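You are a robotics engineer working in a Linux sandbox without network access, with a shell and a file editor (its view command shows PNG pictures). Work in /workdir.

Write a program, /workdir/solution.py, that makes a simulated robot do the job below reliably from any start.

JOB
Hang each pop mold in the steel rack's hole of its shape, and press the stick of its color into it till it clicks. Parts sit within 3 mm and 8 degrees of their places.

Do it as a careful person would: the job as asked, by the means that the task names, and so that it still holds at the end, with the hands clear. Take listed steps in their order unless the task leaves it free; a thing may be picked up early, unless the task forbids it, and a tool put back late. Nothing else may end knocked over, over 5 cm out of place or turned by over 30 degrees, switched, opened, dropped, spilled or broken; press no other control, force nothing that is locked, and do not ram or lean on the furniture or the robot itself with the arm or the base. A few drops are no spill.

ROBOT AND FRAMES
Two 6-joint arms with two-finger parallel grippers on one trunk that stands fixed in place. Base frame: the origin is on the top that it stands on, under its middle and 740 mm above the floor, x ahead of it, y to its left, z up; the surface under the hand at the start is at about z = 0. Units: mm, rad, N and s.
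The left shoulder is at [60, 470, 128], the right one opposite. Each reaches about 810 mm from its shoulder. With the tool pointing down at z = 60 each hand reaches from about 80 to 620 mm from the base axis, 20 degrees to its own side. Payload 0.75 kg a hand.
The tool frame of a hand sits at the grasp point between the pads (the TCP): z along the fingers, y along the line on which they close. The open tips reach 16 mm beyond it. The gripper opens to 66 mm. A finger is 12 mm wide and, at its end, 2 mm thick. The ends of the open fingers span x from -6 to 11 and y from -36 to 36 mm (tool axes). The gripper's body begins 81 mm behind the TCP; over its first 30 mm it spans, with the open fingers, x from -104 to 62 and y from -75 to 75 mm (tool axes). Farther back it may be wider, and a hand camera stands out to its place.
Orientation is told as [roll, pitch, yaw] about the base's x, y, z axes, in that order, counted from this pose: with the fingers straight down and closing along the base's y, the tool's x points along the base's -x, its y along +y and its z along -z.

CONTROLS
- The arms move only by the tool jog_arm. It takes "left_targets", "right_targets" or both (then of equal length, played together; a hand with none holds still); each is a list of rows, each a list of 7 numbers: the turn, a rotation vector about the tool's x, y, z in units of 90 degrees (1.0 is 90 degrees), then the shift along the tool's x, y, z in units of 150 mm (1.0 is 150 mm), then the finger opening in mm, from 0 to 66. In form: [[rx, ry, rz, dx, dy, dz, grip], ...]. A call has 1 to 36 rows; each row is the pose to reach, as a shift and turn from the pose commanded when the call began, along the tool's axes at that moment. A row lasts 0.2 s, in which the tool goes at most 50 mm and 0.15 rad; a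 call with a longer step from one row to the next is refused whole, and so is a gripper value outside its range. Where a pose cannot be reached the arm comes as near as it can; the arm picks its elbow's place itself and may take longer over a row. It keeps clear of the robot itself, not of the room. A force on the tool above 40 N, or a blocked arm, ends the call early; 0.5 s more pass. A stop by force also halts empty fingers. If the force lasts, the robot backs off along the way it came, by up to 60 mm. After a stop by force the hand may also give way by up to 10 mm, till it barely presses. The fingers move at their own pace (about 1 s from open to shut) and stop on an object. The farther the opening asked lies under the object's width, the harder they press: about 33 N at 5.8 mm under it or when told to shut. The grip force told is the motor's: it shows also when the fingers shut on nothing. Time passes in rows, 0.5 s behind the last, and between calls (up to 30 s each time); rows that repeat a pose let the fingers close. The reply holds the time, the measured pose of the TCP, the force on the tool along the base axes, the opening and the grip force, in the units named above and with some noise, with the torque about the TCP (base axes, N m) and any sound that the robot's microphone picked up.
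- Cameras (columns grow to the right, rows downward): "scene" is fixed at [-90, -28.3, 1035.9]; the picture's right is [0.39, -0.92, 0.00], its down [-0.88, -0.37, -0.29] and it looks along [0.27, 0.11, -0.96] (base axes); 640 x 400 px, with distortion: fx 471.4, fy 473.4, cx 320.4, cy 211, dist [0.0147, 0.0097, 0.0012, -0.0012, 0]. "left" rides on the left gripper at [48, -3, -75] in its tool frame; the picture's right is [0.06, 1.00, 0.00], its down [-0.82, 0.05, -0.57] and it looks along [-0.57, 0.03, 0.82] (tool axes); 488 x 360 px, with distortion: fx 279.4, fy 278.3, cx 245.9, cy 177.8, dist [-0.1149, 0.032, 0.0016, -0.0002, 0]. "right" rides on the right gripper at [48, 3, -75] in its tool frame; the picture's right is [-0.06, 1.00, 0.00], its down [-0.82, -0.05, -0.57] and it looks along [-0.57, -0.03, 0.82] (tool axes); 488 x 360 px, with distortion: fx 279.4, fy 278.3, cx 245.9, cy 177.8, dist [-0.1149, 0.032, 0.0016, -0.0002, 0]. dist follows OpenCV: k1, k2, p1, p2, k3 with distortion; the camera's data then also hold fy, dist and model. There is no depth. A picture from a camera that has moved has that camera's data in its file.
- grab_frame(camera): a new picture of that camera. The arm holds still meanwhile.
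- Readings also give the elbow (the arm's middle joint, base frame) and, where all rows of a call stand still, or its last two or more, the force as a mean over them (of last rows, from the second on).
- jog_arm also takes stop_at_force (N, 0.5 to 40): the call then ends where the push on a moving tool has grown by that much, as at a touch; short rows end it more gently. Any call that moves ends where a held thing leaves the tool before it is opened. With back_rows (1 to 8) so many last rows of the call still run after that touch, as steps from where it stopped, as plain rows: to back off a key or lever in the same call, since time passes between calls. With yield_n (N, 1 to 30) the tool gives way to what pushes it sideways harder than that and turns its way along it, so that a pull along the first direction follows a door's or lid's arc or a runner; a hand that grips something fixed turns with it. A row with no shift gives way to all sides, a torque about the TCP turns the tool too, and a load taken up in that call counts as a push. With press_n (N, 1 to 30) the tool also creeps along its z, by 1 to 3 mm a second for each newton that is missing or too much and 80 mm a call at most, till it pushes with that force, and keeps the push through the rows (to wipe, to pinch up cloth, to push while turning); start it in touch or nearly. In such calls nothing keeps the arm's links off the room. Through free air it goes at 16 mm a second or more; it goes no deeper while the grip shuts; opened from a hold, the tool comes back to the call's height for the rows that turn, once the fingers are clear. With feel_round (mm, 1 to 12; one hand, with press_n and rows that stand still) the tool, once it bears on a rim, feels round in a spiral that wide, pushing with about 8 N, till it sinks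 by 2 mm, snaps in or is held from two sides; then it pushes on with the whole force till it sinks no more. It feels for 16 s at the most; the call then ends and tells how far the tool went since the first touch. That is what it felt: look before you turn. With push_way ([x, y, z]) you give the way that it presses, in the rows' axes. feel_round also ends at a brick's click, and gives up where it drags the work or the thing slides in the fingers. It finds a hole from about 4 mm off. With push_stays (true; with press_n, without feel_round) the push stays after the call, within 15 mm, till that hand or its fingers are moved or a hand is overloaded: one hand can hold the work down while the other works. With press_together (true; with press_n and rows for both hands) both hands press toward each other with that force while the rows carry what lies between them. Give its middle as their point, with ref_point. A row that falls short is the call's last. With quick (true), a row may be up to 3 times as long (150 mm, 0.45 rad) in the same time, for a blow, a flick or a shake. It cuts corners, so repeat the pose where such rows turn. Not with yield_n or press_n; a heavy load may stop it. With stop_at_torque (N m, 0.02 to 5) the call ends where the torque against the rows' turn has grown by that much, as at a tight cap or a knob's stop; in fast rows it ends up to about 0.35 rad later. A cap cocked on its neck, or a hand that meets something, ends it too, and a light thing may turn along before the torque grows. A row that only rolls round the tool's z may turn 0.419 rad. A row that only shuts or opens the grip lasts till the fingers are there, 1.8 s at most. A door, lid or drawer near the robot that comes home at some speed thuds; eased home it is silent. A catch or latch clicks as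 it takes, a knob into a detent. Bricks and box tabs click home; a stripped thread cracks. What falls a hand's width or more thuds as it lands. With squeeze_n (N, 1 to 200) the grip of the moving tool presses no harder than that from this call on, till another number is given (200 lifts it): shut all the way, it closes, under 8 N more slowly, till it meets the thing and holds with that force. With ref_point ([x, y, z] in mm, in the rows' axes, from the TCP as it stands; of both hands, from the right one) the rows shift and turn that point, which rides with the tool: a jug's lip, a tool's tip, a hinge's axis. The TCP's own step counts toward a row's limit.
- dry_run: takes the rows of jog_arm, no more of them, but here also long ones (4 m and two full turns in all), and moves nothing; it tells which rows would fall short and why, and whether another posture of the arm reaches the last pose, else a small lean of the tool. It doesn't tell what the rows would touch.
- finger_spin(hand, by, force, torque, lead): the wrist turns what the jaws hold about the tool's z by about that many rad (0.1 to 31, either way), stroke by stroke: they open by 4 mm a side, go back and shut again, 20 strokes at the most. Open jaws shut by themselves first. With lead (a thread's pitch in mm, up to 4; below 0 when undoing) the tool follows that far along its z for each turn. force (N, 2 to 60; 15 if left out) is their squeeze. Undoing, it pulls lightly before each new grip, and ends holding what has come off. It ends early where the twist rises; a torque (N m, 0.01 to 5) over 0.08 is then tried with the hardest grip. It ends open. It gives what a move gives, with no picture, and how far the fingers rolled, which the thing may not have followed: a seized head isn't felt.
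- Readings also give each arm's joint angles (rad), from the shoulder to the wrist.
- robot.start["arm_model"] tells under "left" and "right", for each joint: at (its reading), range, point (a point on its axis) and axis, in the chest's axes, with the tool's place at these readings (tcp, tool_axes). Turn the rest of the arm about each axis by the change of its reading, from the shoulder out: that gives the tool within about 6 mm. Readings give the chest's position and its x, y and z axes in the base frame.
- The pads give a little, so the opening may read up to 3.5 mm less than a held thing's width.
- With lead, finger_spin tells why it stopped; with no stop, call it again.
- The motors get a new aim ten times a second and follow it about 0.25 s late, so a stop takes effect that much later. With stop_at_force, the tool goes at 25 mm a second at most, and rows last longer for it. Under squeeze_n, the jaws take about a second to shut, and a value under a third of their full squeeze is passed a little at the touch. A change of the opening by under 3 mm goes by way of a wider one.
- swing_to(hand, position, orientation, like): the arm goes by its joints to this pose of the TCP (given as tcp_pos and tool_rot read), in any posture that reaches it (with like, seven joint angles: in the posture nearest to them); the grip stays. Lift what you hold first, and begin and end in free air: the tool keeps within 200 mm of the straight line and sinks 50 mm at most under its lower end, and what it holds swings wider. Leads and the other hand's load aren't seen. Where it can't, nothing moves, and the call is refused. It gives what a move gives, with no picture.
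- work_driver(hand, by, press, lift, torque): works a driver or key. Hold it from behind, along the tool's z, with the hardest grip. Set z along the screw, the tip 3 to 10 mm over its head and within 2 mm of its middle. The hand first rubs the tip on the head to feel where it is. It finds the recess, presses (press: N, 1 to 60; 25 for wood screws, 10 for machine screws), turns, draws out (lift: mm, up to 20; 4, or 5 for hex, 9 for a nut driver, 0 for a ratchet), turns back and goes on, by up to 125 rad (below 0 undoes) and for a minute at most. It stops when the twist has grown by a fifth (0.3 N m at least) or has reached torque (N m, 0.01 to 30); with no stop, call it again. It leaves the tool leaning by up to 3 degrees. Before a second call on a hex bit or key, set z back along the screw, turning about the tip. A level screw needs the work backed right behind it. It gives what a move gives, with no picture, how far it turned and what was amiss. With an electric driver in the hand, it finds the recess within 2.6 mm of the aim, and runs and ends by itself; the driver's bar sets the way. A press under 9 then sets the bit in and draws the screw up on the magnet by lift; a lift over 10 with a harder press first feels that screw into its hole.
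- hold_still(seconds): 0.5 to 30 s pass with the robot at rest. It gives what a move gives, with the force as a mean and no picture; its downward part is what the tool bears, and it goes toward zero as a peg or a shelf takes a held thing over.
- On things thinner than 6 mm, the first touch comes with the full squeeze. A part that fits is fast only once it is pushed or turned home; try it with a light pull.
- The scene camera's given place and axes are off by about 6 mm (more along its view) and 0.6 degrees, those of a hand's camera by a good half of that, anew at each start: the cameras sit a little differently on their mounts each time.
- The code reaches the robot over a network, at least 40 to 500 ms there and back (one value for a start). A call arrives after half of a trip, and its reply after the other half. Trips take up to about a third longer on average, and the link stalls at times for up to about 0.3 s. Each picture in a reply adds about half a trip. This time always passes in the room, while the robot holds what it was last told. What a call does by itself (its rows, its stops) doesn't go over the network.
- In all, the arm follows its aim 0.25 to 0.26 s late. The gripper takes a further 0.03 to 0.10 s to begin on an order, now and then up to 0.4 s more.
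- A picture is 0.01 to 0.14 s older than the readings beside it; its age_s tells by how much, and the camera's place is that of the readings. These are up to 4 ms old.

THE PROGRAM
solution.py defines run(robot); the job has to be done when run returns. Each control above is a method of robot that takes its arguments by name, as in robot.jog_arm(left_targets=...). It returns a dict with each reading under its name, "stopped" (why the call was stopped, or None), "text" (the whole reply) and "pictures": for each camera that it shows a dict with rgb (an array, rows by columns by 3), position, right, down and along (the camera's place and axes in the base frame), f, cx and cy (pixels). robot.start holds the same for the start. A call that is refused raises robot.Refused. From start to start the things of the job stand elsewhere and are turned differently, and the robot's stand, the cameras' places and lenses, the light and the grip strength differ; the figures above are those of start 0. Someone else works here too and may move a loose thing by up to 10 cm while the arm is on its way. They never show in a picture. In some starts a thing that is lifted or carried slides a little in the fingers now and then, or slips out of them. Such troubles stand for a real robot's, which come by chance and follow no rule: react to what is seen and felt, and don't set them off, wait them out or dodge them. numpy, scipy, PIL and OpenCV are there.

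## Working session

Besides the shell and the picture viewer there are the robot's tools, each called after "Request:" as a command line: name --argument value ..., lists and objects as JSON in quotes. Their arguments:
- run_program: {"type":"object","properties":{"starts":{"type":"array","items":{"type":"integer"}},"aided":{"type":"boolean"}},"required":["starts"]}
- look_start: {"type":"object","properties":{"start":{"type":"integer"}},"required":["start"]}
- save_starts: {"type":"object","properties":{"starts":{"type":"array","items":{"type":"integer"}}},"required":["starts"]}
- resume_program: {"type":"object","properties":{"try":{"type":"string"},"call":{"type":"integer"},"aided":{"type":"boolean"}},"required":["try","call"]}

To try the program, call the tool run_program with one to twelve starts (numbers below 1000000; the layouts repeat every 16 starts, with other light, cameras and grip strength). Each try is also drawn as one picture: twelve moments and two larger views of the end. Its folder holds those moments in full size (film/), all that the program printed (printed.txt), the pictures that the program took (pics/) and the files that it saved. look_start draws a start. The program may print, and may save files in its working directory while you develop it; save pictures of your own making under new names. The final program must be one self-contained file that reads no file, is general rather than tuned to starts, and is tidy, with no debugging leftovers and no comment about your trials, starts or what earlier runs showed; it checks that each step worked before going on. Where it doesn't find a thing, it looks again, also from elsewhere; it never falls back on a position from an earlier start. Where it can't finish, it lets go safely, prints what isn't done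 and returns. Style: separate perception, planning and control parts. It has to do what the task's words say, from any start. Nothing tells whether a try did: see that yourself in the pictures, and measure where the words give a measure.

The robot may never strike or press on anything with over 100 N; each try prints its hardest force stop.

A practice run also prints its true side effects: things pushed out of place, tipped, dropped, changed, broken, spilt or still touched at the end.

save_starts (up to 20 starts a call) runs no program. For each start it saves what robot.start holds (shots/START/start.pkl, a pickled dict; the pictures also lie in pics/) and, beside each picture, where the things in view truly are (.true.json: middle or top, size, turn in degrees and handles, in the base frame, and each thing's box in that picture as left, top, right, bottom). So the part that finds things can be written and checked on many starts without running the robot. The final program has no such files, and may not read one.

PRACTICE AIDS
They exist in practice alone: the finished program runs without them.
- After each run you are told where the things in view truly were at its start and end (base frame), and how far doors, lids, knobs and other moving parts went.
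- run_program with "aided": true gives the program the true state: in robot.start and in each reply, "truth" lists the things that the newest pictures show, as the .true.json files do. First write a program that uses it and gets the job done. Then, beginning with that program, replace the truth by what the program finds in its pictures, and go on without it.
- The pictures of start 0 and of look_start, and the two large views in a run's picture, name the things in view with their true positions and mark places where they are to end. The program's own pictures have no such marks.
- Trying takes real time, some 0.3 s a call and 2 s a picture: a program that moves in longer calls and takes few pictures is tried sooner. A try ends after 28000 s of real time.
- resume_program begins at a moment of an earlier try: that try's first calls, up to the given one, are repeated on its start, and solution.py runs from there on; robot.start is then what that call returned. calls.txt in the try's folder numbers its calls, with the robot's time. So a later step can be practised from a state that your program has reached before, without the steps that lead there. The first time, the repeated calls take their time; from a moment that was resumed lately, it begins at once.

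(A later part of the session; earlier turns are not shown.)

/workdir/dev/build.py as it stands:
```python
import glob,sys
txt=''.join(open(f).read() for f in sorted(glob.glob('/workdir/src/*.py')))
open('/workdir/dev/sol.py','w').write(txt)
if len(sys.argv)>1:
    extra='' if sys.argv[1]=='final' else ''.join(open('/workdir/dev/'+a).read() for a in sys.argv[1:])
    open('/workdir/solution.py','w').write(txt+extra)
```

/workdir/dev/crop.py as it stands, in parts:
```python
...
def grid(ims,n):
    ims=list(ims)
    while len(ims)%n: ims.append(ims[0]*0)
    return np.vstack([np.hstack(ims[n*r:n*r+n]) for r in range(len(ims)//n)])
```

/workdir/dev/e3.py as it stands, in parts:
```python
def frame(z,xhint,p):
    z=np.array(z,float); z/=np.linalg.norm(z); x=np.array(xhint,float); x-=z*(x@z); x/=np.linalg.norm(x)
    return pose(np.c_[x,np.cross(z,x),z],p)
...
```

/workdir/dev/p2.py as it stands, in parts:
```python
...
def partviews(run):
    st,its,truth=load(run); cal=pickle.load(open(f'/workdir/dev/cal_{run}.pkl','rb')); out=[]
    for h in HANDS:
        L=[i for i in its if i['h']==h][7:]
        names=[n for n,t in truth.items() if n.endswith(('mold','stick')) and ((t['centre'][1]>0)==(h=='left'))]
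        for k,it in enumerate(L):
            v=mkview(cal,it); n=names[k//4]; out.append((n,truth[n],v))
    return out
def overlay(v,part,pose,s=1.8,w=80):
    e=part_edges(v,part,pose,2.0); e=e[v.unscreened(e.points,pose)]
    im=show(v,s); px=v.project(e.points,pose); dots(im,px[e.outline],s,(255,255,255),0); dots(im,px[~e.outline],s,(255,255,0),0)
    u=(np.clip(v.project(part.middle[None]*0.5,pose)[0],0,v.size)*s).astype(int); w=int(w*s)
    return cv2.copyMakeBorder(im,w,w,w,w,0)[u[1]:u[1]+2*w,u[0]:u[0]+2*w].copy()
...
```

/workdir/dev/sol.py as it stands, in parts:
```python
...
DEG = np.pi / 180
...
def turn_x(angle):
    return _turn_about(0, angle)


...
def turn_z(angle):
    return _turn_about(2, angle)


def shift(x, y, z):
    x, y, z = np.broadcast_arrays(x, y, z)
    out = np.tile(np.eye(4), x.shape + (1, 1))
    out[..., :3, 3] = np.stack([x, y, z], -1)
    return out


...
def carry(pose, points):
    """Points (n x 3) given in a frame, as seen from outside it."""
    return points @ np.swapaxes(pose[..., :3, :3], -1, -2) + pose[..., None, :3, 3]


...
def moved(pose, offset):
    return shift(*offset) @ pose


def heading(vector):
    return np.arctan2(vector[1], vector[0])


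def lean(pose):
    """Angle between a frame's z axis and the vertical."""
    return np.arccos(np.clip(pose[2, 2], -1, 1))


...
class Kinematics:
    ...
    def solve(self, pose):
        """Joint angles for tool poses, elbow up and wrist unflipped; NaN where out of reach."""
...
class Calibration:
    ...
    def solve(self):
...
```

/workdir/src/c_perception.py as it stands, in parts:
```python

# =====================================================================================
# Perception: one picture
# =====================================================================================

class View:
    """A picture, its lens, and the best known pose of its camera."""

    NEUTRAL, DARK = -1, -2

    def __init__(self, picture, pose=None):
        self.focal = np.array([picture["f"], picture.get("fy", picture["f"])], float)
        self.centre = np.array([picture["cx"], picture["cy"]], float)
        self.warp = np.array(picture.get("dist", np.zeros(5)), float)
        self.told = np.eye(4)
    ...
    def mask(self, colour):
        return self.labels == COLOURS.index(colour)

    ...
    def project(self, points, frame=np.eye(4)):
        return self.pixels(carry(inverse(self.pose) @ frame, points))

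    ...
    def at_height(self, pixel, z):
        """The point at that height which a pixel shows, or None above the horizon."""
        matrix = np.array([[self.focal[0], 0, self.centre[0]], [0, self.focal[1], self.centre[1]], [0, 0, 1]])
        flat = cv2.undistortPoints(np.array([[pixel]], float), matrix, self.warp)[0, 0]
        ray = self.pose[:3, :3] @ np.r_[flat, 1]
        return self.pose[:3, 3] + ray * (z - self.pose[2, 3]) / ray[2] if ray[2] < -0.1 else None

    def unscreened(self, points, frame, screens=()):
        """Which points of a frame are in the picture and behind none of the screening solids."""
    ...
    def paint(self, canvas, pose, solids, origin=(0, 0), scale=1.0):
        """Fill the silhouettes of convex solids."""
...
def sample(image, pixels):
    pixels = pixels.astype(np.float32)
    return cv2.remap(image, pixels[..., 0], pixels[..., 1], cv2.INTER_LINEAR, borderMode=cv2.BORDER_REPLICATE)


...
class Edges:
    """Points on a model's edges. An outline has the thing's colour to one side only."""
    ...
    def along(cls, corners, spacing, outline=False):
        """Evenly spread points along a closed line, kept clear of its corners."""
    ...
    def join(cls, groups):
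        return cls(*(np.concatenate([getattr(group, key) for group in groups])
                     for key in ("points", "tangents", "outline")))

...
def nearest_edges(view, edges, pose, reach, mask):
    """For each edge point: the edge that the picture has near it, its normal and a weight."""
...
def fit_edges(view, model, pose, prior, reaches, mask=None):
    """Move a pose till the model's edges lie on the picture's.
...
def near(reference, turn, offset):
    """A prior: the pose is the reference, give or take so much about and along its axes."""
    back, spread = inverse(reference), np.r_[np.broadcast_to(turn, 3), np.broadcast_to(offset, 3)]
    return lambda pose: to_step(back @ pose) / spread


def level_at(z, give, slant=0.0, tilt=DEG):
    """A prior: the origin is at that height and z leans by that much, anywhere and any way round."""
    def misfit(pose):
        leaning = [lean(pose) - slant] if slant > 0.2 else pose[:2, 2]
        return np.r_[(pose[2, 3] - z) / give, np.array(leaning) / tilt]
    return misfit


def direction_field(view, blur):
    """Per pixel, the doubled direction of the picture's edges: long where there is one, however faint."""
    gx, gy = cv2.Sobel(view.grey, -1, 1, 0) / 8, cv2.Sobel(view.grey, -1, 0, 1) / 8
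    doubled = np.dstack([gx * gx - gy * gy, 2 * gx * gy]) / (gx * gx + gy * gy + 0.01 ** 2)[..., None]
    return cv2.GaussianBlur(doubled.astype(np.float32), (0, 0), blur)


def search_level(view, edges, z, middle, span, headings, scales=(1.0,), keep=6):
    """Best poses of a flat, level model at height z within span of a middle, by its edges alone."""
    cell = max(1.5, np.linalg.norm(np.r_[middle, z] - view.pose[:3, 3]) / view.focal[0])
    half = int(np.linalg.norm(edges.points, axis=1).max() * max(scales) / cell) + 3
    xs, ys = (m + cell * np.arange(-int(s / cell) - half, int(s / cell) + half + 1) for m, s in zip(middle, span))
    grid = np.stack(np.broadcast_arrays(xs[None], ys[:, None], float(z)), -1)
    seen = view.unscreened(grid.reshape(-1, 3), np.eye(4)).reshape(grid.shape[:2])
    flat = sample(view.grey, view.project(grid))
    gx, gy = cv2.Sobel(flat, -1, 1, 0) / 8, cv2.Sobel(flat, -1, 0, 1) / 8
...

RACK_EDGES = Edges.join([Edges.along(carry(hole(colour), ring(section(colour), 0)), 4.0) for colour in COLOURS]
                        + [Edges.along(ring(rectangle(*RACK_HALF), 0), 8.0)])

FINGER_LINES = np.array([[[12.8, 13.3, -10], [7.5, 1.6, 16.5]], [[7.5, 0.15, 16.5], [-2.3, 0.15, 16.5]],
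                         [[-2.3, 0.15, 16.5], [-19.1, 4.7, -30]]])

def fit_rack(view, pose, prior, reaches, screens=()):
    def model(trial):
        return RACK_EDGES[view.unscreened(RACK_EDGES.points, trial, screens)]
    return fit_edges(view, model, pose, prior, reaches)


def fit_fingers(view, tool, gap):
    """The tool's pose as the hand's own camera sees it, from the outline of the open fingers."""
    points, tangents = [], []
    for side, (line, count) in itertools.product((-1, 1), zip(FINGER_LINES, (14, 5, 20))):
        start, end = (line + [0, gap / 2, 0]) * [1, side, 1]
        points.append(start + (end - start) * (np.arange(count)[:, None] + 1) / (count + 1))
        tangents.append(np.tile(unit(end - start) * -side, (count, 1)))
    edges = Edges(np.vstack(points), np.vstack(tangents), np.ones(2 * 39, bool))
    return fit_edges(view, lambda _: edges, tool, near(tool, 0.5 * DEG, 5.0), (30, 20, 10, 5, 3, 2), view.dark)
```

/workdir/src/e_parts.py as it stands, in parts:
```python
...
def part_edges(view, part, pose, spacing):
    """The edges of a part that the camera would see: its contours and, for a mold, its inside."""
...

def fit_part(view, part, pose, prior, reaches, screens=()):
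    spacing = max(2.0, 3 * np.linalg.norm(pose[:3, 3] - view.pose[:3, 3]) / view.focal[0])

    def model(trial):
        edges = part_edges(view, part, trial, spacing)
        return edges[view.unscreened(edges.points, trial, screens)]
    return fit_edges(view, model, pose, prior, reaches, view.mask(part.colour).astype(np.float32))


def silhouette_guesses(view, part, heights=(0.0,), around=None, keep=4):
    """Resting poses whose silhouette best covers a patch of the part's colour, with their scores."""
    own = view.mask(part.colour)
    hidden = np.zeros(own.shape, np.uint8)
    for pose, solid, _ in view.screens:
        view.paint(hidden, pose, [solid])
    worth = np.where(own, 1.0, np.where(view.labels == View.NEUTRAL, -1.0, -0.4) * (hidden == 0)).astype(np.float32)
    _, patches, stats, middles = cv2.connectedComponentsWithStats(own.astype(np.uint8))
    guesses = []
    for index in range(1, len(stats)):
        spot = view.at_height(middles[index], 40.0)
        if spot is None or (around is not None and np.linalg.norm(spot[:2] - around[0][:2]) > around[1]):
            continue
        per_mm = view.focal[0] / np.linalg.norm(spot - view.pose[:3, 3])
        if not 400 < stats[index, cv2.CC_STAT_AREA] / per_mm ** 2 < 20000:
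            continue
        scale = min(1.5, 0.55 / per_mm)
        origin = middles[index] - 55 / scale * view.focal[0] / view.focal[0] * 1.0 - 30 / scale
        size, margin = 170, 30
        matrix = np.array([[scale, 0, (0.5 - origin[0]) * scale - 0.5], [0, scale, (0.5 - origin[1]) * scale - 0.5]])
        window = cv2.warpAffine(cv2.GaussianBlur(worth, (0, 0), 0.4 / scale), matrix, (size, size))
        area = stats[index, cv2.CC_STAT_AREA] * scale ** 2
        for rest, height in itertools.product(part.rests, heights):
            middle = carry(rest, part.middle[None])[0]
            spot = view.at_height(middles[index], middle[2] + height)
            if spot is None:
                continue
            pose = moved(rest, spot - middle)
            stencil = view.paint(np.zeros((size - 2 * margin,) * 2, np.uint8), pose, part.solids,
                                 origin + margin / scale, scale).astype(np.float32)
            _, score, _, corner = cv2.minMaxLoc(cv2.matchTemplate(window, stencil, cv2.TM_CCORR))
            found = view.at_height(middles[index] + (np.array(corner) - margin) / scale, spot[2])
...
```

View /workdir/view/a.png

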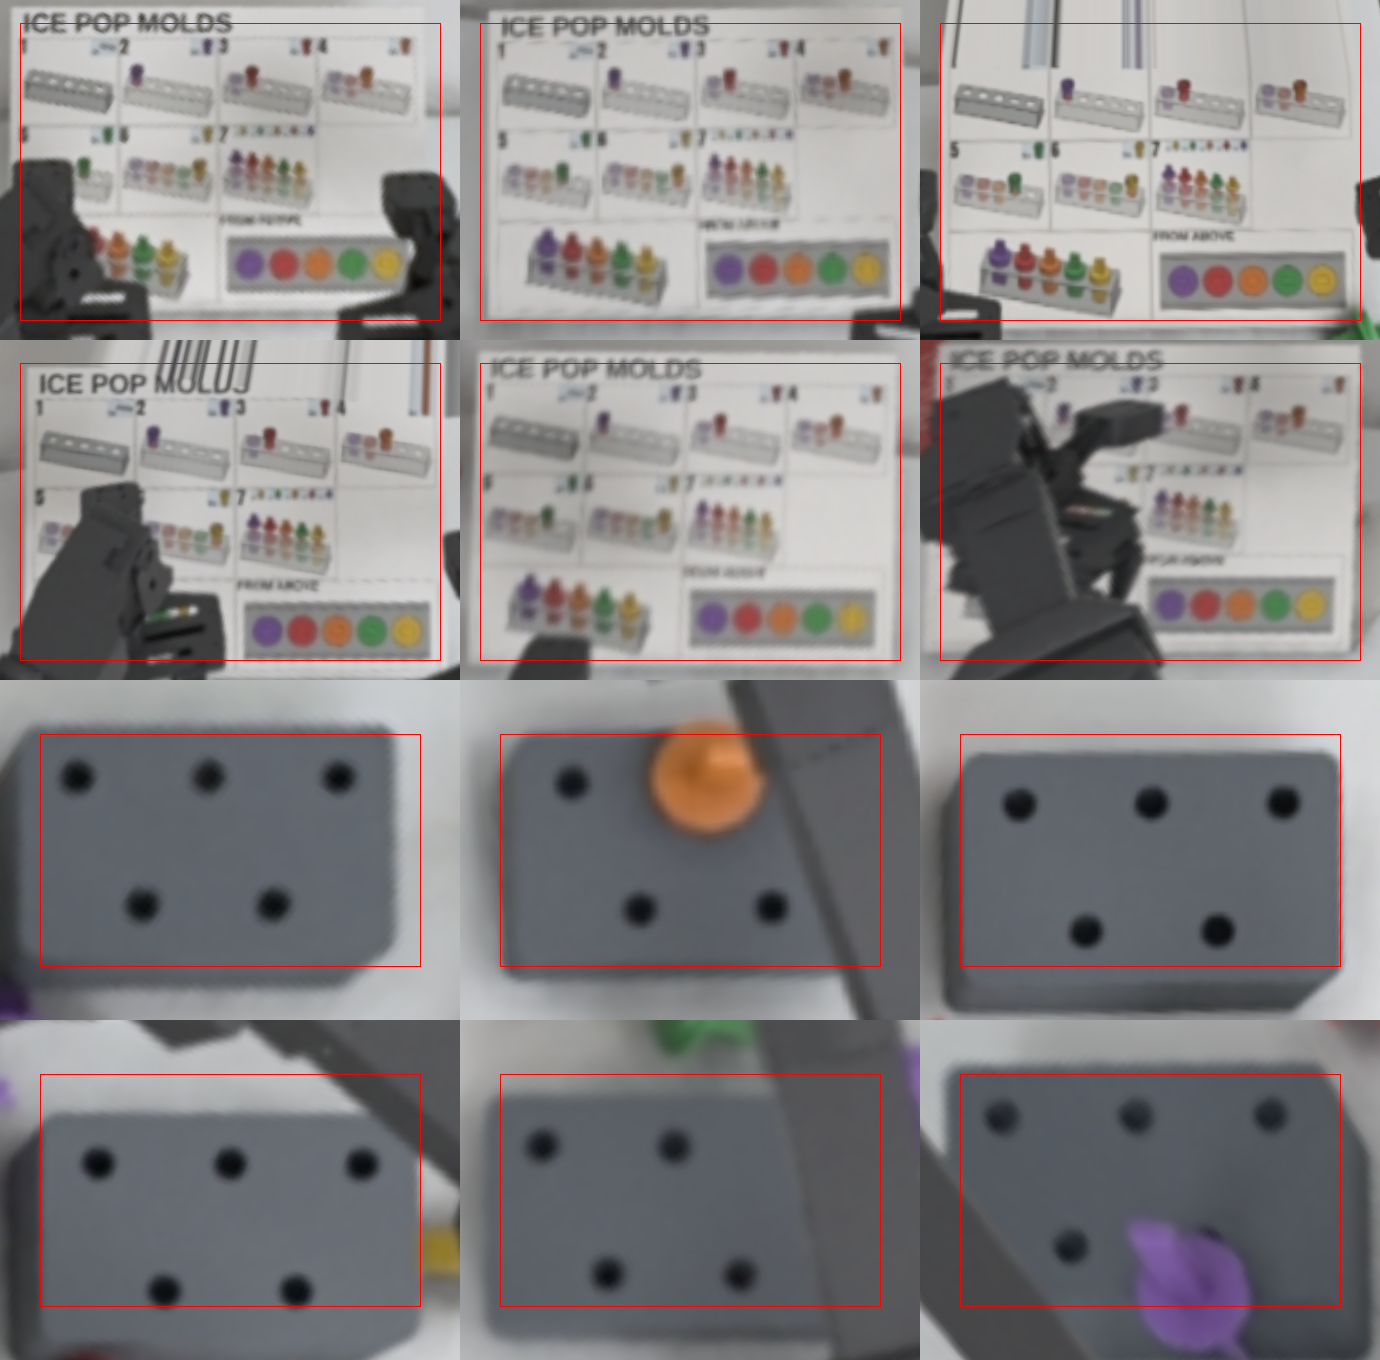

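```bash
cd /workdir && cat > src/b_shapes.py <<'E'


# =====================================================================================
# Geometry: shapes of the things
# =====================================================================================

COLOURS = ("purple", "red", "orange", "green", "yellow")      # in the order of the leaflet
HUES = dict(purple=272, red=359, orange=24, green=125, yellow=46)
SYMMETRY = dict(purple=3, red=24, orange=6, green=2, yellow=4)

# Two reaches each of: the rack's hole, the mold's top and foot, its cavity's top and floor.
CUTS = dict(purple=((19.8, 15.5), (19.8, 13.8), (16.9, 11.1), (15.3, 11.9), (16.5, 10.6)),
            red=((19.9, 19.9), (19.2, 19.2), (14.8, 14.8), (15.3, 15.3), (14.2, 14.2)),
            orange=((19.4, 19.4), (18.4, 18.4), (15.5, 15.5), (14.9, 14.9), (13.4, 13.4)),
            green=((23.5, 15.3), (22.3, 14.8), (18.2, 10.5), (18.3, 11.5), (16.8, 10.6)),
            yellow=((17.6, 21.7), (16.4, 21.0), (14.1, 19.0), (13.6, 16.9), (12.1, 16.2)))

RACK_TOP, HOLE_PITCH, BLOCK_TOP = 72.0, 64.0, 52.0
COLLAR_RADIUS, COLLAR_DEPTH, MOLD_DEPTH = 25.0, 18.0, 82.0
CAP_RADIUS, CAP_TOP, PLUG_DEPTH, HANDLE_TOP, BLADE_DEPTH = 27.0, 4.0, 6.0, 45.8, 49.8
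HANDLE_HALF, BLADE_HALF = (10.8, 6.3), (5.9, 1.4)
LEAFLET_LEAN = 27 * DEG
OPEN = 66.0


def polygon(reaches):
    """The convex outline whose sides, at evenly spread directions, lie that far from the middle."""
    angles = np.arange(len(reaches)) * 2 * np.pi / len(reaches)
    normals = np.c_[np.cos(angles), np.sin(angles)]
    return np.array([np.linalg.solve(normals[[i - 1, i]], [reaches[i - 1], reaches[i]])
                     for i in range(len(reaches))])


def ellipse(a, b=None, corners=36):
    angles = np.arange(corners) * 2 * np.pi / corners
    return np.c_[a * np.cos(angles), (b or a) * np.sin(angles)]


def rectangle(a, b, bevel=0.0):
    if not bevel:
        return np.array([[a, -b], [a, b], [-a, b], [-a, -b]], float)
    corner = (a + b - bevel) / np.sqrt(2)
    return polygon([a, corner, b, corner] * 2)


def section(colour, reaches):
    """The outline that goes with a colour: triangle, circle, hexagon, oval or square."""
    if colour in ("red", "green"):
        return ellipse(*reaches, corners=24)
    return polygon(reaches * 4) if colour == "yellow" else polygon(reaches * 3) @ [[0, 1], [-1, 0]]


def ring(outline, z):
    return np.c_[outline, np.full(len(outline), float(z))]


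class Solid:
    """A convex body, given by its corners."""

    def __init__(self, *rings):
        self.corners = np.vstack(rings)
        self.planes = np.unique(np.round(ConvexHull(self.corners).equations, 5), axis=0)
        self.low, self.high = self.corners.min(0), self.corners.max(0)

    def blocks(self, eye, points, margin):
        """Which sight lines from the eye to the points pass through the body, grown by margin."""
        start = self.planes[:, :3] @ eye + self.planes[:, 3] - margin
        slope = (points - eye) @ self.planes[:, :3].T
        crossing = -start / np.where(np.abs(slope) < 1e-9, 1e-9, slope)
        enters = np.where(slope < 0, crossing, 0).max(1)
        leaves = np.where(slope >= 0, crossing, 1).min(1)
        return np.maximum(enters, 0) < np.minimum(leaves, 1)

    def distance(self, points, horizon):
        """How far points are outside the body, at the least; rough beyond the horizon."""
        gaps = np.linalg.norm(np.maximum(np.maximum(self.low - points, points - self.high), 0), axis=1)
        close = gaps < horizon
        nearest = (points[close] @ self.planes[:, :3].T + self.planes[:, 3]).max(1)
        gaps[close] = np.where(gaps[close] > 0, np.maximum(gaps[close], nearest), nearest)
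        return gaps


def box(x, y, z):
    return Solid(np.array(list(itertools.product(x, y, z)), float))


def cylinder(radius, bottom, top, corners=12):
    return Solid(ring(ellipse(radius, corners=corners), bottom), ring(ellipse(radius, corners=corners), top))


def finger_solids(gap):
    """The two fingers in the tool's frame: for each, the tapering tip and the knuckle."""
    tip = np.array([[7.5, 0, 16.5], [7.5, 1.6, 16.5], [-2.3, 0, 16.5], [-2.3, 1.6, 16.5],
                    [21, 0, -50], [21, 31, -50], [-26, 7, -50], [-26, 31, -50]])
    knuckle = np.array(list(itertools.product((-28, 27), (3, 34), (-81, -40))), float)
    return [Solid((corners + [0, gap / 2, 0]) * [1, side, 1]) for side in (-1, 1) for corners in (tip, knuckle)]


def hole(colour):
    """A hole's frame in the rack's frame."""
    return shift(HOLE_PITCH * (COLOURS.index(colour) - 2), 0, 0)


# The rack's and the block's origins are the middles of their top faces; the leaflet's is the
# middle of its foot, with y to its back.
FURNITURE = dict(
    rack=[box((-170, 170), (-40, 40), (-3, 0)), box((-170, 170), (-50, 50), (-RACK_TOP, 3 - RACK_TOP)),
          box((-170, -158), (-40, 40), (-RACK_TOP, 0)), box((158, 170), (-40, 40), (-RACK_TOP, 0))],
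    block=[box((-95, 95), (-58, 58), (-BLOCK_TOP, 0))],
    leaflet=[Solid(ring(rectangle(215, 100) + [0, 95], 0), ring(rectangle(215, 10) + [0, 138], 270))],
    carton=[cylinder(90, 0, 180)])

# The parts of the robot that never move: the camera's mast and the arms' feet.
STAND = [(np.eye(4), cylinder(52, 0, 45)), (np.eye(4), cylinder(34, 0, 110)), (np.eye(4), cylinder(24, 0, 700)),
         (np.eye(4), box((-90, 110), (-110, 110), (540, 800)))] + [
    (shift(60, 470 * side, 0), solid) for side in (-1, 1)
    for solid in (cylinder(108, 0, 22), cylinder(72, 0, 85), box((-200, 0), (-55, 55), (0, 60)))]


class Mold:
    """Its origin is the middle of its rim, z up, turned like its hole."""

    def __init__(self, colour):
        self.colour, self.name, self.symmetry = colour, f"{colour} mold", SYMMETRY[colour]
        _, top, foot, ledge, floor = (section(colour, reaches) for reaches in CUTS[colour])
        collar, lip = ellipse(COLLAR_RADIUS), ellipse(COLLAR_RADIUS - 0.5)
        self.solids = [Solid(ring(lip, 0), ring(collar, -0.5), ring(collar, -COLLAR_DEPTH)),
                       Solid(ring(top, -COLLAR_DEPTH), ring(foot, -MOLD_DEPTH))]
        self.openings = [ring(ellipse(21.9), 0), ring(ledge, -15), ring(floor, -79.5)]
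        self.middle = np.array([0, 0, -35.0])
        self.rolls = np.arange(0, 360 / self.symmetry, 20) * DEG
        self.hull = np.vstack([ring(ellipse(COLLAR_RADIUS, corners=12), z) for z in (0, -COLLAR_DEPTH)]
                              + [ring(ellipse(20, corners=8), z) for z in (-40, -60, -MOLD_DEPTH)])
        self.standing, self.lying = rest(self, np.eye(4)), rest(self, turn_x(82 * DEG))
        self.rests = [self.standing, rest(self, turn_x(np.pi)), *(HEADINGS @ self.lying)]


class Stick:
    """Its origin is the middle of its cap's underside, z along the handle, x along the handle's width."""

    def __init__(self, colour):
        self.colour, self.name, self.symmetry = colour, f"{colour} stick", 2
        cap, lip = ellipse(CAP_RADIUS), ellipse(CAP_RADIUS - 0.5)
        handle, blade = rectangle(*HANDLE_HALF, bevel=2.5), rectangle(*BLADE_HALF)
        self.solids = [Solid(ring(lip, 0), ring(cap, 0.5), ring(cap, CAP_TOP - 0.5), ring(lip, CAP_TOP)),
                       Solid(ring(ellipse(21.5), 0), ring(ellipse(21.5), 1 - PLUG_DEPTH),
                             ring(ellipse(20.5), -PLUG_DEPTH)),
                       Solid(ring(handle, CAP_TOP), ring(handle, HANDLE_TOP - 2.5),
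                             ring(rectangle(*np.subtract(HANDLE_HALF, 2.5)), HANDLE_TOP)),
                       Solid(ring(blade, -PLUG_DEPTH), ring(blade, -BLADE_DEPTH))]
        self.openings = []
        self.middle = np.array([0, 0, 3.0])
        self.rolls = np.arange(0, 180, 30) * DEG
        self.hull = np.vstack([ring(ellipse(CAP_RADIUS, corners=12), 2), ring(handle[::2], HANDLE_TOP),
                               ring(blade, -BLADE_DEPTH), [[0, 0, -25], [0, 0, 25]]])
        edgeways = turn_z(np.pi / 2)
        self.on_handle = [rest(self, turn_x(116.3 * DEG)), rest(self, turn_x(109.5 * DEG) @ edgeways)]
        self.on_blade = [rest(self, turn_x(63 * DEG)), rest(self, turn_x(68 * DEG) @ edgeways)]
        self.rests = [*(HEADINGS[:12:3] @ shift(0, 0, BLOCK_TOP + PLUG_DEPTH))]
        for lying in self.on_handle + self.on_blade[:1]:
            self.rests += list(HEADINGS @ lying)


HEADINGS = turn_z(np.arange(24) * 15 * DEG)


def rest(part, turned):
    """The pose in which a part, turned like that, touches the table."""
    return moved(turned, (0, 0, -min(carry(turned, solid.corners)[:, 2].min() for solid in part.solids)))


MOLDS = {colour: Mold(colour) for colour in COLOURS}
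STICKS = {colour: Stick(colour) for colour in COLOURS}
PARTS = [*MOLDS.values(), *STICKS.values()]
E
python3 - <<'E'
s=open('/workdir/src/c_perception.py').read()
a=s.index('def direction_field');b=s.index('def search_level')
s=s[:a]+s[b:]
a=s.index('RACK_EDGES = ');b=s.index('FINGER_LINES = ')
s=s[:a]+'''# =====================================================================================
# Perception: the rack, the things round it, and the fingers
# =====================================================================================

RACK_EDGES = Edges.join(
    [Edges.along(carry(hole(colour), ring(section(colour, CUTS[colour][0]), 0)), 4.0) for colour in COLOURS]
    + [Edges.along(ring(rectangle(170, 40), 0), 8.0)])

BLOCK_EDGES = Edges.join(
    [Edges.along(ring(ellipse(8, corners=12) + (33 * i, -32 if i % 2 else 32), 0), 4.0) for i in range(-2, 3)]
    + [Edges.along(ring(rectangle(95, 58, bevel=5), 0), 8.0)])

'''+s[b:]
a=s.index('def fit_rack');b=s.index('def fit_fingers')
s=s[:a]+'''def fit_plate(view, edges, pose, prior, reaches, screens=()):
    def model(trial):
        return edges[view.unscreened(edges.points, trial, screens)]
    return fit_edges(view, model, pose, prior, reaches)


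def find_plate(view, edges, z):
    """The rack's or the block's top anywhere on the table, from afar."""
    guesses = search_level(view, edges[::2], z, (280, 0), (330, 620), np.arange(0, 180, 2) * DEG)
    guesses += search_level(view, edges[::2], z, (280, 0), (330, 620), np.arange(180, 360, 2) * DEG)
    fits = [fit_plate(view, edges, guess @ turn_z(way), level_at(z, 8), (3, 2, 1.5))
            for guess in guesses for way in (0, np.pi)]
    return max(fits, key=lambda fit: fit.support)


def find_rack_near(view, rack, span, screens=()):
    """The rack in a hand's picture, within span of where it is thought to be, either way round."""
    spread = np.arange(-3, 4) * 3 * DEG * span / 60
    headings = heading(rack[:3, 0]) + np.r_[spread, spread + np.pi]
    guesses = search_level(view, RACK_EDGES[::2], RACK_TOP, rack[:2, 3], (span, span), headings, (0.95, 1, 1.05))
    fits = [fit_plate(view, RACK_EDGES, guess, near(guess, 4 * DEG, 15), (8, 6, 4, 3, 2, 2), screens)
            for guess in guesses]
    return max(fits, key=lambda fit: fit.support)


def patches(view, mask, z):
    """For each patch of a mask: its pixel, the point at height z that this shows, and its area in mm2."""
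    _, _, stats, middles = cv2.connectedComponentsWithStats(mask.astype(np.uint8))
    for pixel, count in zip(middles[1:], stats[1:, cv2.CC_STAT_AREA]):
        spot = view.at_height(pixel, z) if count > 12 else None
        if spot is not None and -130 < spot[0] < 800 and abs(spot[1]) < 780:
            yield pixel, spot, count * (np.linalg.norm(spot - view.pose[:3, 3]) / view.focal[0]) ** 2


def find_leaflet(view):
    """The leaflet's pose, from the row of five coloured discs in its lower corner, or None."""
    pitch, first = 34.4, carry(turn_x(-LEAFLET_LEAN), np.array([[19.0, 0, 45]]))[0]
    discs = [(i, spot) for i, colour in enumerate(COLOURS)
             for _, spot, area in patches(view, view.mask(colour), first[2]) if 200 < area < 1100]
    best, least = None, np.inf
    for (i, a), (j, b) in itertools.combinations(discs, 2):
        if j - i < 3 or abs(np.linalg.norm(b - a) / (j - i) - pitch) > 3:
            continue
        step = (b - a) / (j - i)
        misses = [min([np.linalg.norm(spot - a - (k - i) * step) for m, spot in discs if m == k] + [10])
                  for k in range(5)]
        if sum(misses) < min(least, 15):
            best, least = shift(*(a - i * step)) @ turn_z(heading(step)) @ shift(*-first), sum(misses)
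    return best


def find_carton(view):
    """The pose of the red carton, which is far larger than any part, or None."""
    for _, spot, area in patches(view, view.mask("red"), 100.0):
        if area > 6500:
            return shift(*spot[:2], 0)
    return None


'''+s[b:]
open('/workdir/src/c_perception.py','w').write(s)
s=open('/workdir/src/e_parts.py').read()
a=s.index('def fit_part')
s=s[:a]+'''def fit_part(view, part, pose, prior, reaches, screens=()):
    spacing = max(2.0, 3 * np.linalg.norm(pose[:3, 3] - view.pose[:3, 3]) / view.focal[0])
    own = view.mask(part.colour)
    foreign = cv2.erode(((view.labels >= 0) & ~own).astype(np.float32), np.ones((5, 5)))

    def model(trial):
        edges = part_edges(view, part, trial, spacing)
        covered = sample(foreign, view.project(edges.points, trial)[None])[0] > 0.5
        return edges[view.unscreened(edges.points, trial, screens) & ~covered]
    return fit_edges(view, model, pose, prior, reaches, own.astype(np.float32))


def track_part(view, part, pose, screens=(), turn=4 * DEG, offset=6.0):
    """Refine a pose that is nearly right. What stands about level is taken as level, unless it shows."""
    fit = fit_part(view, part, pose, near(pose, turn, offset), (8, 6, 4, 3, 2, 2), screens)
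    if isinstance(part, Mold) and lean(pose) < 6 * DEG:
        level = shift(*pose[:3, 3]) @ turn_z(heading(pose[:3, 0]))
        upright = fit_part(view, part, level, near(level, (0.15 * DEG, 0.15 * DEG, 10 * DEG), offset),
                           (8, 6, 4, 3, 2, 2), screens)
        if upright.support > 0.95 * fit.support:
            return upright
    return fit


def refine_guesses(view, part, guesses, screens=()):
    """The best fit from rough poses whose turn about the part's own axis is unknown."""
    rough = [fit_part(view, part, trial, near(trial, (DEG, DEG, 8 * DEG), 15), (10, 7, 4), screens)
             for guess in guesses for trial in guess @ turn_z(part.rolls)]
    rough.sort(key=lambda fit: -fit.support * fit.quality)
    fits = [track_part(view, part, fit.pose, screens, turn=8 * DEG) for fit in rough[:3]]
    return max(fits, key=lambda fit: fit.support * fit.quality, default=None)


def silhouette_guesses(view, part, own, allowed, heights=(0.0,)):
    """Resting poses whose silhouette best covers a patch of the mask, best first, with their scores."""
    hidden = np.zeros(own.shape, np.uint8)
    for pose, solid, _ in view.screens:
        view.paint(hidden, pose, [solid])
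    worth = np.where(own, 1.0, np.where(view.labels == View.NEUTRAL, -1.0, -0.4) * (hidden == 0))
    size, margin = 130, 22
    guesses = []
    for pixel, spot, area in patches(view, own, 40.0):
        if not 350 < area < 25000 or not allowed(spot):
            continue
        scale = 0.55 * np.linalg.norm(spot - view.pose[:3, 3]) / view.focal[0]
        origin = pixel - size / 2 / scale
        matrix = np.c_[scale * np.eye(2), (0.5 - origin) * scale - 0.5]
        window = cv2.warpAffine(cv2.GaussianBlur(worth.astype(np.float32), (0, 0), 0.4 / scale), matrix, (size, size))
        for resting, height in itertools.product(part.rests, heights):
            middle = carry(resting, part.middle[None])[0]
            spot = view.at_height(pixel, middle[2] + height)
            pose = moved(resting, spot - middle)
            stencil = view.paint(np.zeros((size - 2 * margin,) * 2, np.uint8), pose, part.solids,
                                 origin + margin / scale, scale).astype(np.float32)
            _, score, _, corner = cv2.minMaxLoc(cv2.matchTemplate(window, stencil, cv2.TM_CCORR))
            found = view.at_height(pixel + (np.array(corner) - margin) / scale, spot[2])
            if found is not None:
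                covered = stencil.sum()
                whole = np.clip(area * 0.55 ** 2, covered, 1.6 * covered)
                guesses.append((score / max(whole, 1), moved(pose, found - spot)))
    best = []
    for score, pose in sorted(guesses, key=lambda guess: -guess[0]):
        if len(best) < 6 and all(not alike(pose, kept, 20, 25 * DEG) for _, kept in best):
            best.append((score, pose))
    return best


def alike(a, b, distance, angle):
    """Whether two poses of a part have about the same place and axis."""
    return np.linalg.norm(a[:3, 3] - b[:3, 3]) < distance and a[:3, 2] @ b[:3, 2] > np.cos(angle)
'''
open('/workdir/src/e_parts.py','w').write(s)
E
python3 dev/build.py; cd dev; cat > p7.py <<'E'
from p2 import *
for run in ['007_start7','007_start12','007_start9']:
    R={}
    for n,t,v in partviews(run):
        if run=='007_start9' and n.startswith('yellow pop m'): continue
        part=(MOLDS if n.endswith('mold') else STICKS)[n.split()[0]]; t0=time.time()
        g=silhouette_guesses(v,part,v.mask(part.colour),lambda s:np.linalg.norm(s[:2]-t['centre'][:2])<100); t1=time.time()
        f=refine_guesses(v,part,[p for s,p in g[:3]])
        o=(STICKS if n.endswith('mold') else MOLDS)[part.colour]
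        g2=silhouette_guesses(v,o,v.mask(part.colour),lambda s:np.linalg.norm(s[:2]-t['centre'][:2])<100); f2=refine_guesses(v,o,[p for s,p in g2[:3]])
        if f is None: print(n,'none'); continue
        p=f.pose; roll=heading(p[:3,0]) if lean(p)<.3 else np.arctan2(p[2,0],p[2,1])
        R.setdefault((n,t['tilt'],t['yaw']),[]).append([*carry(p,np.array([[0,0,-41 if n.endswith('mold') else -2]]))[0]-t['centre'],lean(p)/DEG,(roll/DEG)%(360/part.symmetry),f.quality,g[0][0],f2.quality if f2 else 0,g2[0][0] if g2 else 0,(time.time()-t0)/2])
    for k,a in R.items(): a=np.array(a); print(k,a[:,:3].mean(0).round(1),a[:,:3].std(0).round(1),'lean',a[:,3].round(),'roll',a[:,4].round(),'q',a[:,5],'sil',a[:,6].min().round(2),'other',a[:,7].max().round(2),a[:,8].max().round(2),a[:,9].mean().round(1))
E
python3 p7.py
```

```text
('red pop mold', 0, -117.0) [-1.3  7.9 -0.1] [0.2 0.3 0.1] lean [0. 0. 0. 0.] roll [2. 4. 2. 2.] q [0.91 0.85 0.76 0.72] sil 0.92 other 0.77 0.94 0.4
('yellow pop mold', 0, 104.0) [-1.5  0.3  1.5] [0.2 0.2 0.1] lean [0. 0. 0. 0.] roll [14. 15. 11. 14.] q [0.75 0.77 0.76 0.79] sil 0.85 other 0.73 0.89 0.5
('green pop mold', 0, -169.0) [-8.7  3.3  0.9] [0.2 0.4 0.2] lean [0. 0. 0. 0.] roll [12. 11. 12. 11.] q [0.88 0.84 0.76 0.9 ] sil 0.81 other 0.78 0.92 0.6
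('purple pop mold', 0, -34.0) [-3.8  7.8 -0.1] [0.3 0.2 0.2] lean [0. 0. 0. 0.] roll [86. 87. 85. 85.] q [0.87 0.82 0.64 0.78] sil 0.82 other 0.75 0.94 0.5
('orange pop mold', 0, 164.0) [-7.2  7.  -0.1] [0.2 0.2 0.3] lean [0. 0. 0. 0.] roll [45. 44. 44. 45.] q [0.78 0.73 0.79 0.79] sil 0.81 other 0.86 0.88 0.4
('yellow pop stick', 115, 22.0) [ 0.3  7.2 -2.8] [0.6 1.  0.7] lean [116. 116. 115. 116.] roll [163.  11. 175. 170.] q [0.75 0.68 0.68 0.77] sil 0.68 other 0.39 0.51 0.4
('green pop stick', 63, -39.0) [-0.2  8.  -3.2] [0.2 0.7 0.9] lean [62. 62. 63. 63.] roll [179. 175. 177. 178.] q [0.75 0.83 0.83 0.8 ] sil 0.42 other 0.37 0.47 0.5
('red pop stick', 3, 35.0) [ 6.2  3.  -0. ] [0.3 0.3 0.6] lean [2. 3. 2. 2.] roll [17. 32. 39. 36.] q [0.91 0.86 0.75 0.89] sil 0.91 other 0.53 0.86 0.4
('purple pop stick', 116, 136.0) [ 6.7  1.6 -3.9] [0.4 0.8 1.7] lean [117. 116. 116. 117.] roll [1. 1. 3. 2.] q [0.73 0.56 0.7  0.73] sil 0.59 other 0.46 0.52 0.5
('orange pop stick', 116, 1.0) [6.8 5.1 0.2] [0.6 0.9 0.3] lean [117. 117. 117. 117.] roll [179. 179.   2.  25.] q [0.79 0.79 0.79 0.77] sil 0.8 other 0.35 0.55 0.4
('red pop mold', 0, -46.0) [-2.7 -1.   0.8] [0.2 0.3 0.3] lean [0. 0. 1. 0.] roll [ 0. 14.  2. 12.] q [0.94 0.85 0.74 0.82] sil 0.91 other 0.79 0.94 0.4
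('yellow pop mold', 0, 47.0) [-3.4 -1.3  0.7] [0.2 0.3 0.2] lean [0. 0. 0. 0.] roll [46. 47. 47. 47.] q [0.71 0.77 0.82 0.69] sil 0.79 other 0.71 0.87 0.5
('green pop mold', 0, 125.0) [-3.4 -0.9 -0. ] [0.3 0.4 0.4] lean [0. 0. 0. 2.] roll [125. 123. 129. 133.] q [0.91 0.78 0.77 0.72] sil 0.8 other 0.85 0.94 0.6
('purple pop mold', 0, -93.0) [-2.6 -1.5  0.2] [0.2 0.1 0.3] lean [0. 0. 0. 0.] roll [27. 26. 26. 27.] q [0.87 0.82 0.73 0.91] sil 0.72 other 0.75 0.89 0.5
('orange pop mold', 82, -96.0) [-2.3 -0.8 -1. ] [0.2 0.2 0.7] lean [82. 82. 82. 81.] roll [59. 58. 38. 58.] q [0.73 0.79 0.62 0.67] sil 0.78 other 0.25 0.61 0.4
('red pop stick', 3, -25.0) [-3.2 -1.6  0.1] [0.4 0.4 0.9] lean [4. 5. 2. 3.] roll [156.  74. 149. 153.] q [0.93 0.76 0.68 0.81] sil 0.83 other 0.55 0.88 0.3
('yellow pop stick', 116, 42.0) [-3.  -0.2 -2.4] [0.6 1.3 0.7] lean [117. 113. 117. 117.] roll [ 26. 174. 174.   4.] q [0.71 0.61 0.67 0.56] sil 0.6 other 0.38 0.63 0.4
('green pop stick', 116, -57.0) [-3.2  0.2 -3.2] [1.  0.1 1.6] lean [112. 115. 117. 117.] roll [179.   2.   2.   0.] q [0.62 0.67 0.77 0.7 ] sil 0.66 other 0.39 0.53 0.5
('purple pop stick', 109, 76.0) [-1.9 -1.8 -1.3] [0.7 0.6 0.9] lean [111. 110. 110. 111.] roll [91. 71. 79. 71.] q [0.61 0.58 0.74 0.53] sil 0.3 other 0.32 0.26 0.4
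('orange pop stick', 116, -55.0) [-3.7 -0.1 -2.6] [2.2 1.2 1.5] lean [117. 117. 110. 117.] roll [1. 6. 2. 3.] q [0.71 0.71 0.52 0.74] sil 0.74 other 0.31 0.65 0.3
green pop mold none
green pop mold none
green pop mold none
green pop mold none
purple pop mold none
purple pop mold none
purple pop mold none
purple pop mold none
orange pop mold none
orange pop mold none
orange pop mold none
orange pop mold none
('red pop mold', 0, 102.0) [ 5.5 -0.   0.3] [0.2 0.2 0.1] lean [0. 0. 0. 0.] roll [ 1. 11. 14. 13.] q [0.93 0.88 0.77 0.74] sil 0.89 other 0.87 0.94 0.3
('red pop stick', 4, 41.0) [7.4 0.4 0.5] [0.4 0.5 0.2] lean [5. 5. 5. 4.] roll [40. 38. 45. 33.] q [0.89 0.78 0.81 0.63] sil 0.6 other 0.48 0.91 0.3
('yellow pop stick', 116, -6.0) [ 8.4  0.2 -1.7] [2.8 1.5 3.4] lean [118. 117. 107. 117.] roll [  2. 174. 146.  22.] q [0.79 0.7  0.61 0.85] sil 0.68 other 0.38 0.54 0.4
('green pop stick', 63, -34.0) [6.3 1.  1.4] [0.2 0.5 0.8] lean [63. 62. 62. 63.] roll [174.   3. 174. 153.] q [0.76 0.81 0.8  0.71] sil 0.76 other 0.36 0.59 0.5
('purple pop stick', 116, -92.0) [ 7.9  0.4 -0.4] [0.2 0.2 0.6] lean [117. 117. 117. 117.] roll [  0. 175. 160.   8.] q [0.76 0.76 0.73 0.76] sil 0.78 other 0.38 0.67 0.4
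('orange pop stick', 116, 92.0) [ 7.3 -0.2 -0.2] [0.2 0.1 0.2] lean [117. 118. 117. 117.] roll [175.   0.   0.   6.] q [0.8  0.81 0.8  0.82] sil 0.79 other 0.35 0.65 0.3
```

```bash
cd /workdir && python3 - <<'E'
s=open('/workdir/src/e_parts.py').read()
a=s.index('def track_part');b=s.index('def refine_guesses')
s=s[:a]+'''def resting_prior(part, pose):
    """A prior that says how a part in about this pose must rest: level, or on its flange and one end."""
    if min(lean(pose), np.pi - lean(pose)) < 6 * DEG:
        loose = near(pose, 20 * DEG, 8.0)
        return lambda trial: np.r_[loose(trial), trial[:2, 2] / (0.15 * DEG)]

    def lows(trial):
        heights = [(solid.corners @ trial[2, :3]).min() + trial[2, 3] for solid in part.solids]
        return np.array([heights[0], min(heights[1:])])

    top = min((0.0, BLOCK_TOP, RACK_TOP), key=lambda z: abs(lows(pose)[0] - z))
    loose = near(pose, 12 * DEG, 10.0)
    return lambda trial: np.r_[loose(trial), (lows(trial) - top) / (0.5, 0.5), np.diff(lows(trial)) / 0.15]


def track_part(view, part, pose, screens=()):
    """Refine a pose that is nearly right. The part is taken to be at rest, unless the picture says otherwise."""
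    reaches = (8, 6, 4, 3, 2, 2)
    free = fit_part(view, part, pose, near(pose, 8 * DEG, 8.0), reaches, screens)
    settled = fit_part(view, part, pose, resting_prior(part, pose), reaches, screens)
    return settled if settled.support > 0.9 * free.support else free


'''+s[b:]
s=s.replace("track_part(view, part, fit.pose, screens, turn=8 * DEG)","track_part(view, part, fit.pose, screens)")
open('/workdir/src/e_parts.py','w').write(s)
E
python3 dev/build.py; cd dev; python3 p7.py | grep -v none | grep -E "stick|82|green"; cat > p8.py <<'E'
from p2 import *
R={}; ims=[]
for run in ['007_start7','007_start12','007_start9']:
    for n,t,v in partviews(run):
        if not n.endswith('stick') or t['tilt']<10: continue
        part=STICKS[n.split()[0]]
        g=silhouette_guesses(v,part,v.mask(part.colour),lambda s:np.linalg.norm(s[:2]-t['centre'][:2])<100)
        f=refine_guesses(v,part,[p for s,p in g[:3]]); p=f.pose
        e=part_edges(v,part,p,2.0); e=e[v.unscreened(e.points,p)]; e=e[e.outline]
        found,nr,w=nearest_edges(v,e,p,3,v.mask(part.colour).astype(np.float32)); r=((found-v.project(e.points,p))*nr).sum(1)
        z=e.points[:,2]; up=carry(p,e.points)[:,2]
        for name,m in dict(caphi=(z>-.1)&(z<4.1)&(up>27),caplo=(z>-.1)&(z<4.1)&(up<27),handle=(z>5)&(z<42),hend=z>44,blade=(z<-7)&(z>-48),bend=z<-49,plug=(z<-.5)&(z>-6.1)).items():
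            m=m&(w>.2)
            if m.sum()>2: R.setdefault((run,name),[]).append(np.median(r[m]))
        if f.quality<0.68: ims.append(overlay(v,part,p,2.4,60))
for k,a in R.items(): print(k,np.median(a).round(2),np.std(a).round(2))
cv2.imwrite('/workdir/view/a.png',grid(ims[:12],4))
E
python3 p8.py
```

```text
('green pop mold', 0, -169.0) [-8.7  3.3  0.9] [0.2 0.4 0.2] lean [0. 0. 0. 0.] roll [12. 11. 12. 11.] q [0.88 0.84 0.76 0.9 ] sil 0.81 other 0.76 0.92 0.6
('purple pop mold', 0, -34.0) [-3.8  7.8 -0.1] [0.3 0.2 0.2] lean [0. 0. 0. 0.] roll [86. 87. 85. 85.] q [0.87 0.82 0.64 0.78] sil 0.82 other 0.8 0.94 0.5
('yellow pop stick', 115, 22.0) [ 0.3  7.1 -2.1] [0.7 1.3 1.6] lean [115. 116. 115. 115.] roll [161.  11.  66. 166.] q [0.71 0.68 0.65 0.74] sil 0.68 other 0.39 0.51 0.5
('green pop stick', 63, -39.0) [-0.2  8.  -3.2] [0.2 0.7 0.9] lean [62. 62. 63. 63.] roll [179. 175. 177. 153.] q [0.74 0.83 0.83 0.78] sil 0.42 other 0.38 0.47 0.6
('red pop stick', 3, 35.0) [ 6.3  3.1 -0.1] [0.3 0.3 0.6] lean [2. 3. 2. 0.] roll [18. 32. 39. 43.] q [0.9  0.86 0.76 0.82] sil 0.91 other 0.53 0.86 0.4
('purple pop stick', 116, 136.0) [ 6.1  1.5 -2.3] [0.3 0.5 2.6] lean [117. 116. 117. 117.] roll [  1.   1.   2. 180.] q [0.69 0.56 0.63 0.68] sil 0.59 other 0.46 0.52 0.5
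('orange pop stick', 116, 1.0) [ 6.9  5.  -0.3] [0.6 0.9 0.1] lean [117. 117. 117. 116.] roll [177. 178.   3. 173.] q [0.8  0.78 0.79 0.76] sil 0.8 other 0.35 0.55 0.4
('yellow pop mold', 0, 47.0) [-3.4 -1.3  0.7] [0.2 0.3 0.2] lean [0. 0. 0. 0.] roll [46. 47. 47. 47.] q [0.71 0.77 0.82 0.69] sil 0.79 other 0.68 0.87 0.5
('green pop mold', 0, 125.0) [-3.3 -1.2  0.1] [0.2 0.2 0.3] lean [0. 0. 0. 0.] roll [125. 123. 128. 123.] q [0.91 0.78 0.78 0.68] sil 0.8 other 0.82 0.94 0.5
('purple pop mold', 0, -93.0) [-2.6 -1.5  0.2] [0.2 0.1 0.3] lean [0. 0. 0. 0.] roll [27. 26. 26. 27.] q [0.87 0.82 0.73 0.92] sil 0.72 other 0.74 0.89 0.5
('orange pop mold', 82, -96.0) [-2.4 -0.7 -0.5] [0.2 0.1 0.8] lean [82. 82. 82. 81.] roll [59. 58. 37.  2.] q [0.73 0.78 0.62 0.62] sil 0.78 other 0.28 0.61 0.4
('red pop stick', 3, -25.0) [-3.2 -1.6  0.1] [0.4 0.4 0.9] lean [4. 5. 2. 3.] roll [156.  74. 149. 153.] q [0.93 0.75 0.67 0.81] sil 0.83 other 0.56 0.88 0.4
('yellow pop stick', 116, 42.0) [-2.9 -0.3 -1.6] [0.5 1.6 1.5] lean [117. 117. 117. 116.] roll [  5. 177.  62. 154.] q [0.68 0.69 0.63 0.56] sil 0.6 other 0.41 0.63 0.5
('green pop stick', 116, -57.0) [-2.9 -0.3 -1.2] [0.3 0.3 0.8] lean [117. 113. 117. 117.] roll [  3. 160.   1.   0.] q [0.69 0.65 0.76 0.68] sil 0.66 other 0.49 0.53 0.5
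('purple pop stick', 109, 76.0) [-2.  -1.7 -0.7] [0.6 0.5 1.1] lean [111. 111. 111. 111.] roll [91. 71. 79. 69.] q [0.61 0.55 0.71 0.5 ] sil 0.3 other 0.27 0.26 0.5
('orange pop stick', 116, -55.0) [-2.8 -0.8 -0.6] [0.4 0.2 0.1] lean [116. 116. 117. 117.] roll [173.   8.   3.   4.] q [0.7  0.71 0.63 0.73] sil 0.74 other 0.28 0.65 0.4
('red pop stick', 4, 41.0) [7.4 0.5 0.5] [0.4 0.5 0.2] lean [5. 5. 5. 4.] roll [40. 38. 45. 33.] q [0.89 0.78 0.81 0.64] sil 0.6 other 0.47 0.91 0.3
('yellow pop stick', 116, -6.0) [ 8.4  0.4 -2.1] [2.8 1.8 3.2] lean [117. 117. 107. 117.] roll [  0. 176. 146. 180.] q [0.78 0.68 0.61 0.82] sil 0.68 other 0.4 0.54 0.4
('green pop stick', 63, -34.0) [6.3 1.  1.3] [0.1 0.5 0.7] lean [63. 62. 62. 63.] roll [178. 150. 174. 125.] q [0.75 0.8  0.8  0.69] sil 0.76 other 0.35 0.59 0.5
('purple pop stick', 116, -92.0) [ 7.9  0.4 -0.3] [0.2 0.2 0.3] lean [117. 117. 115. 116.] roll [  3. 179. 162.   9.] q [0.76 0.75 0.69 0.74] sil 0.78 other 0.38 0.67 0.4
('orange pop stick', 116, 92.0) [ 7.4 -0.2 -0.4] [0.3 0.1 0.1] lean [117. 117. 117. 117.] roll [176.   0.   1.   1.] q [0.81 0.8  0.79 0.8 ] sil 0.79 other 0.34 0.65 0.4
('007_start7', 'caphi') 0.02 0.21
('007_start7', 'caplo') -0.01 0.31
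('007_start7', 'handle') -0.18 0.3
('007_start7', 'hend') -0.13 0.43
('007_start7', 'blade') 0.01 0.11
('007_start7', 'plug') -0.09 0.34
('007_start7', 'bend') -0.03 0.95
('007_start12', 'caphi') -0.23 0.27
('007_start12', 'caplo') -0.04 0.2
('007_start12', 'handle') -0.28 0.3
('007_start12', 'hend') 0.03 0.3
('007_start12', 'blade') -0.08 0.13
('007_start12', 'bend') -0.4 0.32
('007_start12', 'plug') -0.13 0.37
('007_start9', 'caphi') 0.09 0.23
('007_start9', 'caplo') 0.2 0.13
('007_start9', 'handle') -0.54 0.52
('007_start9', 'hend') -0.13 0.42
('007_start9', 'blade') -0.07 0.17
('007_start9', 'bend') -0.02 0.62
('007_start9', 'plug') 0.1 0.32
```

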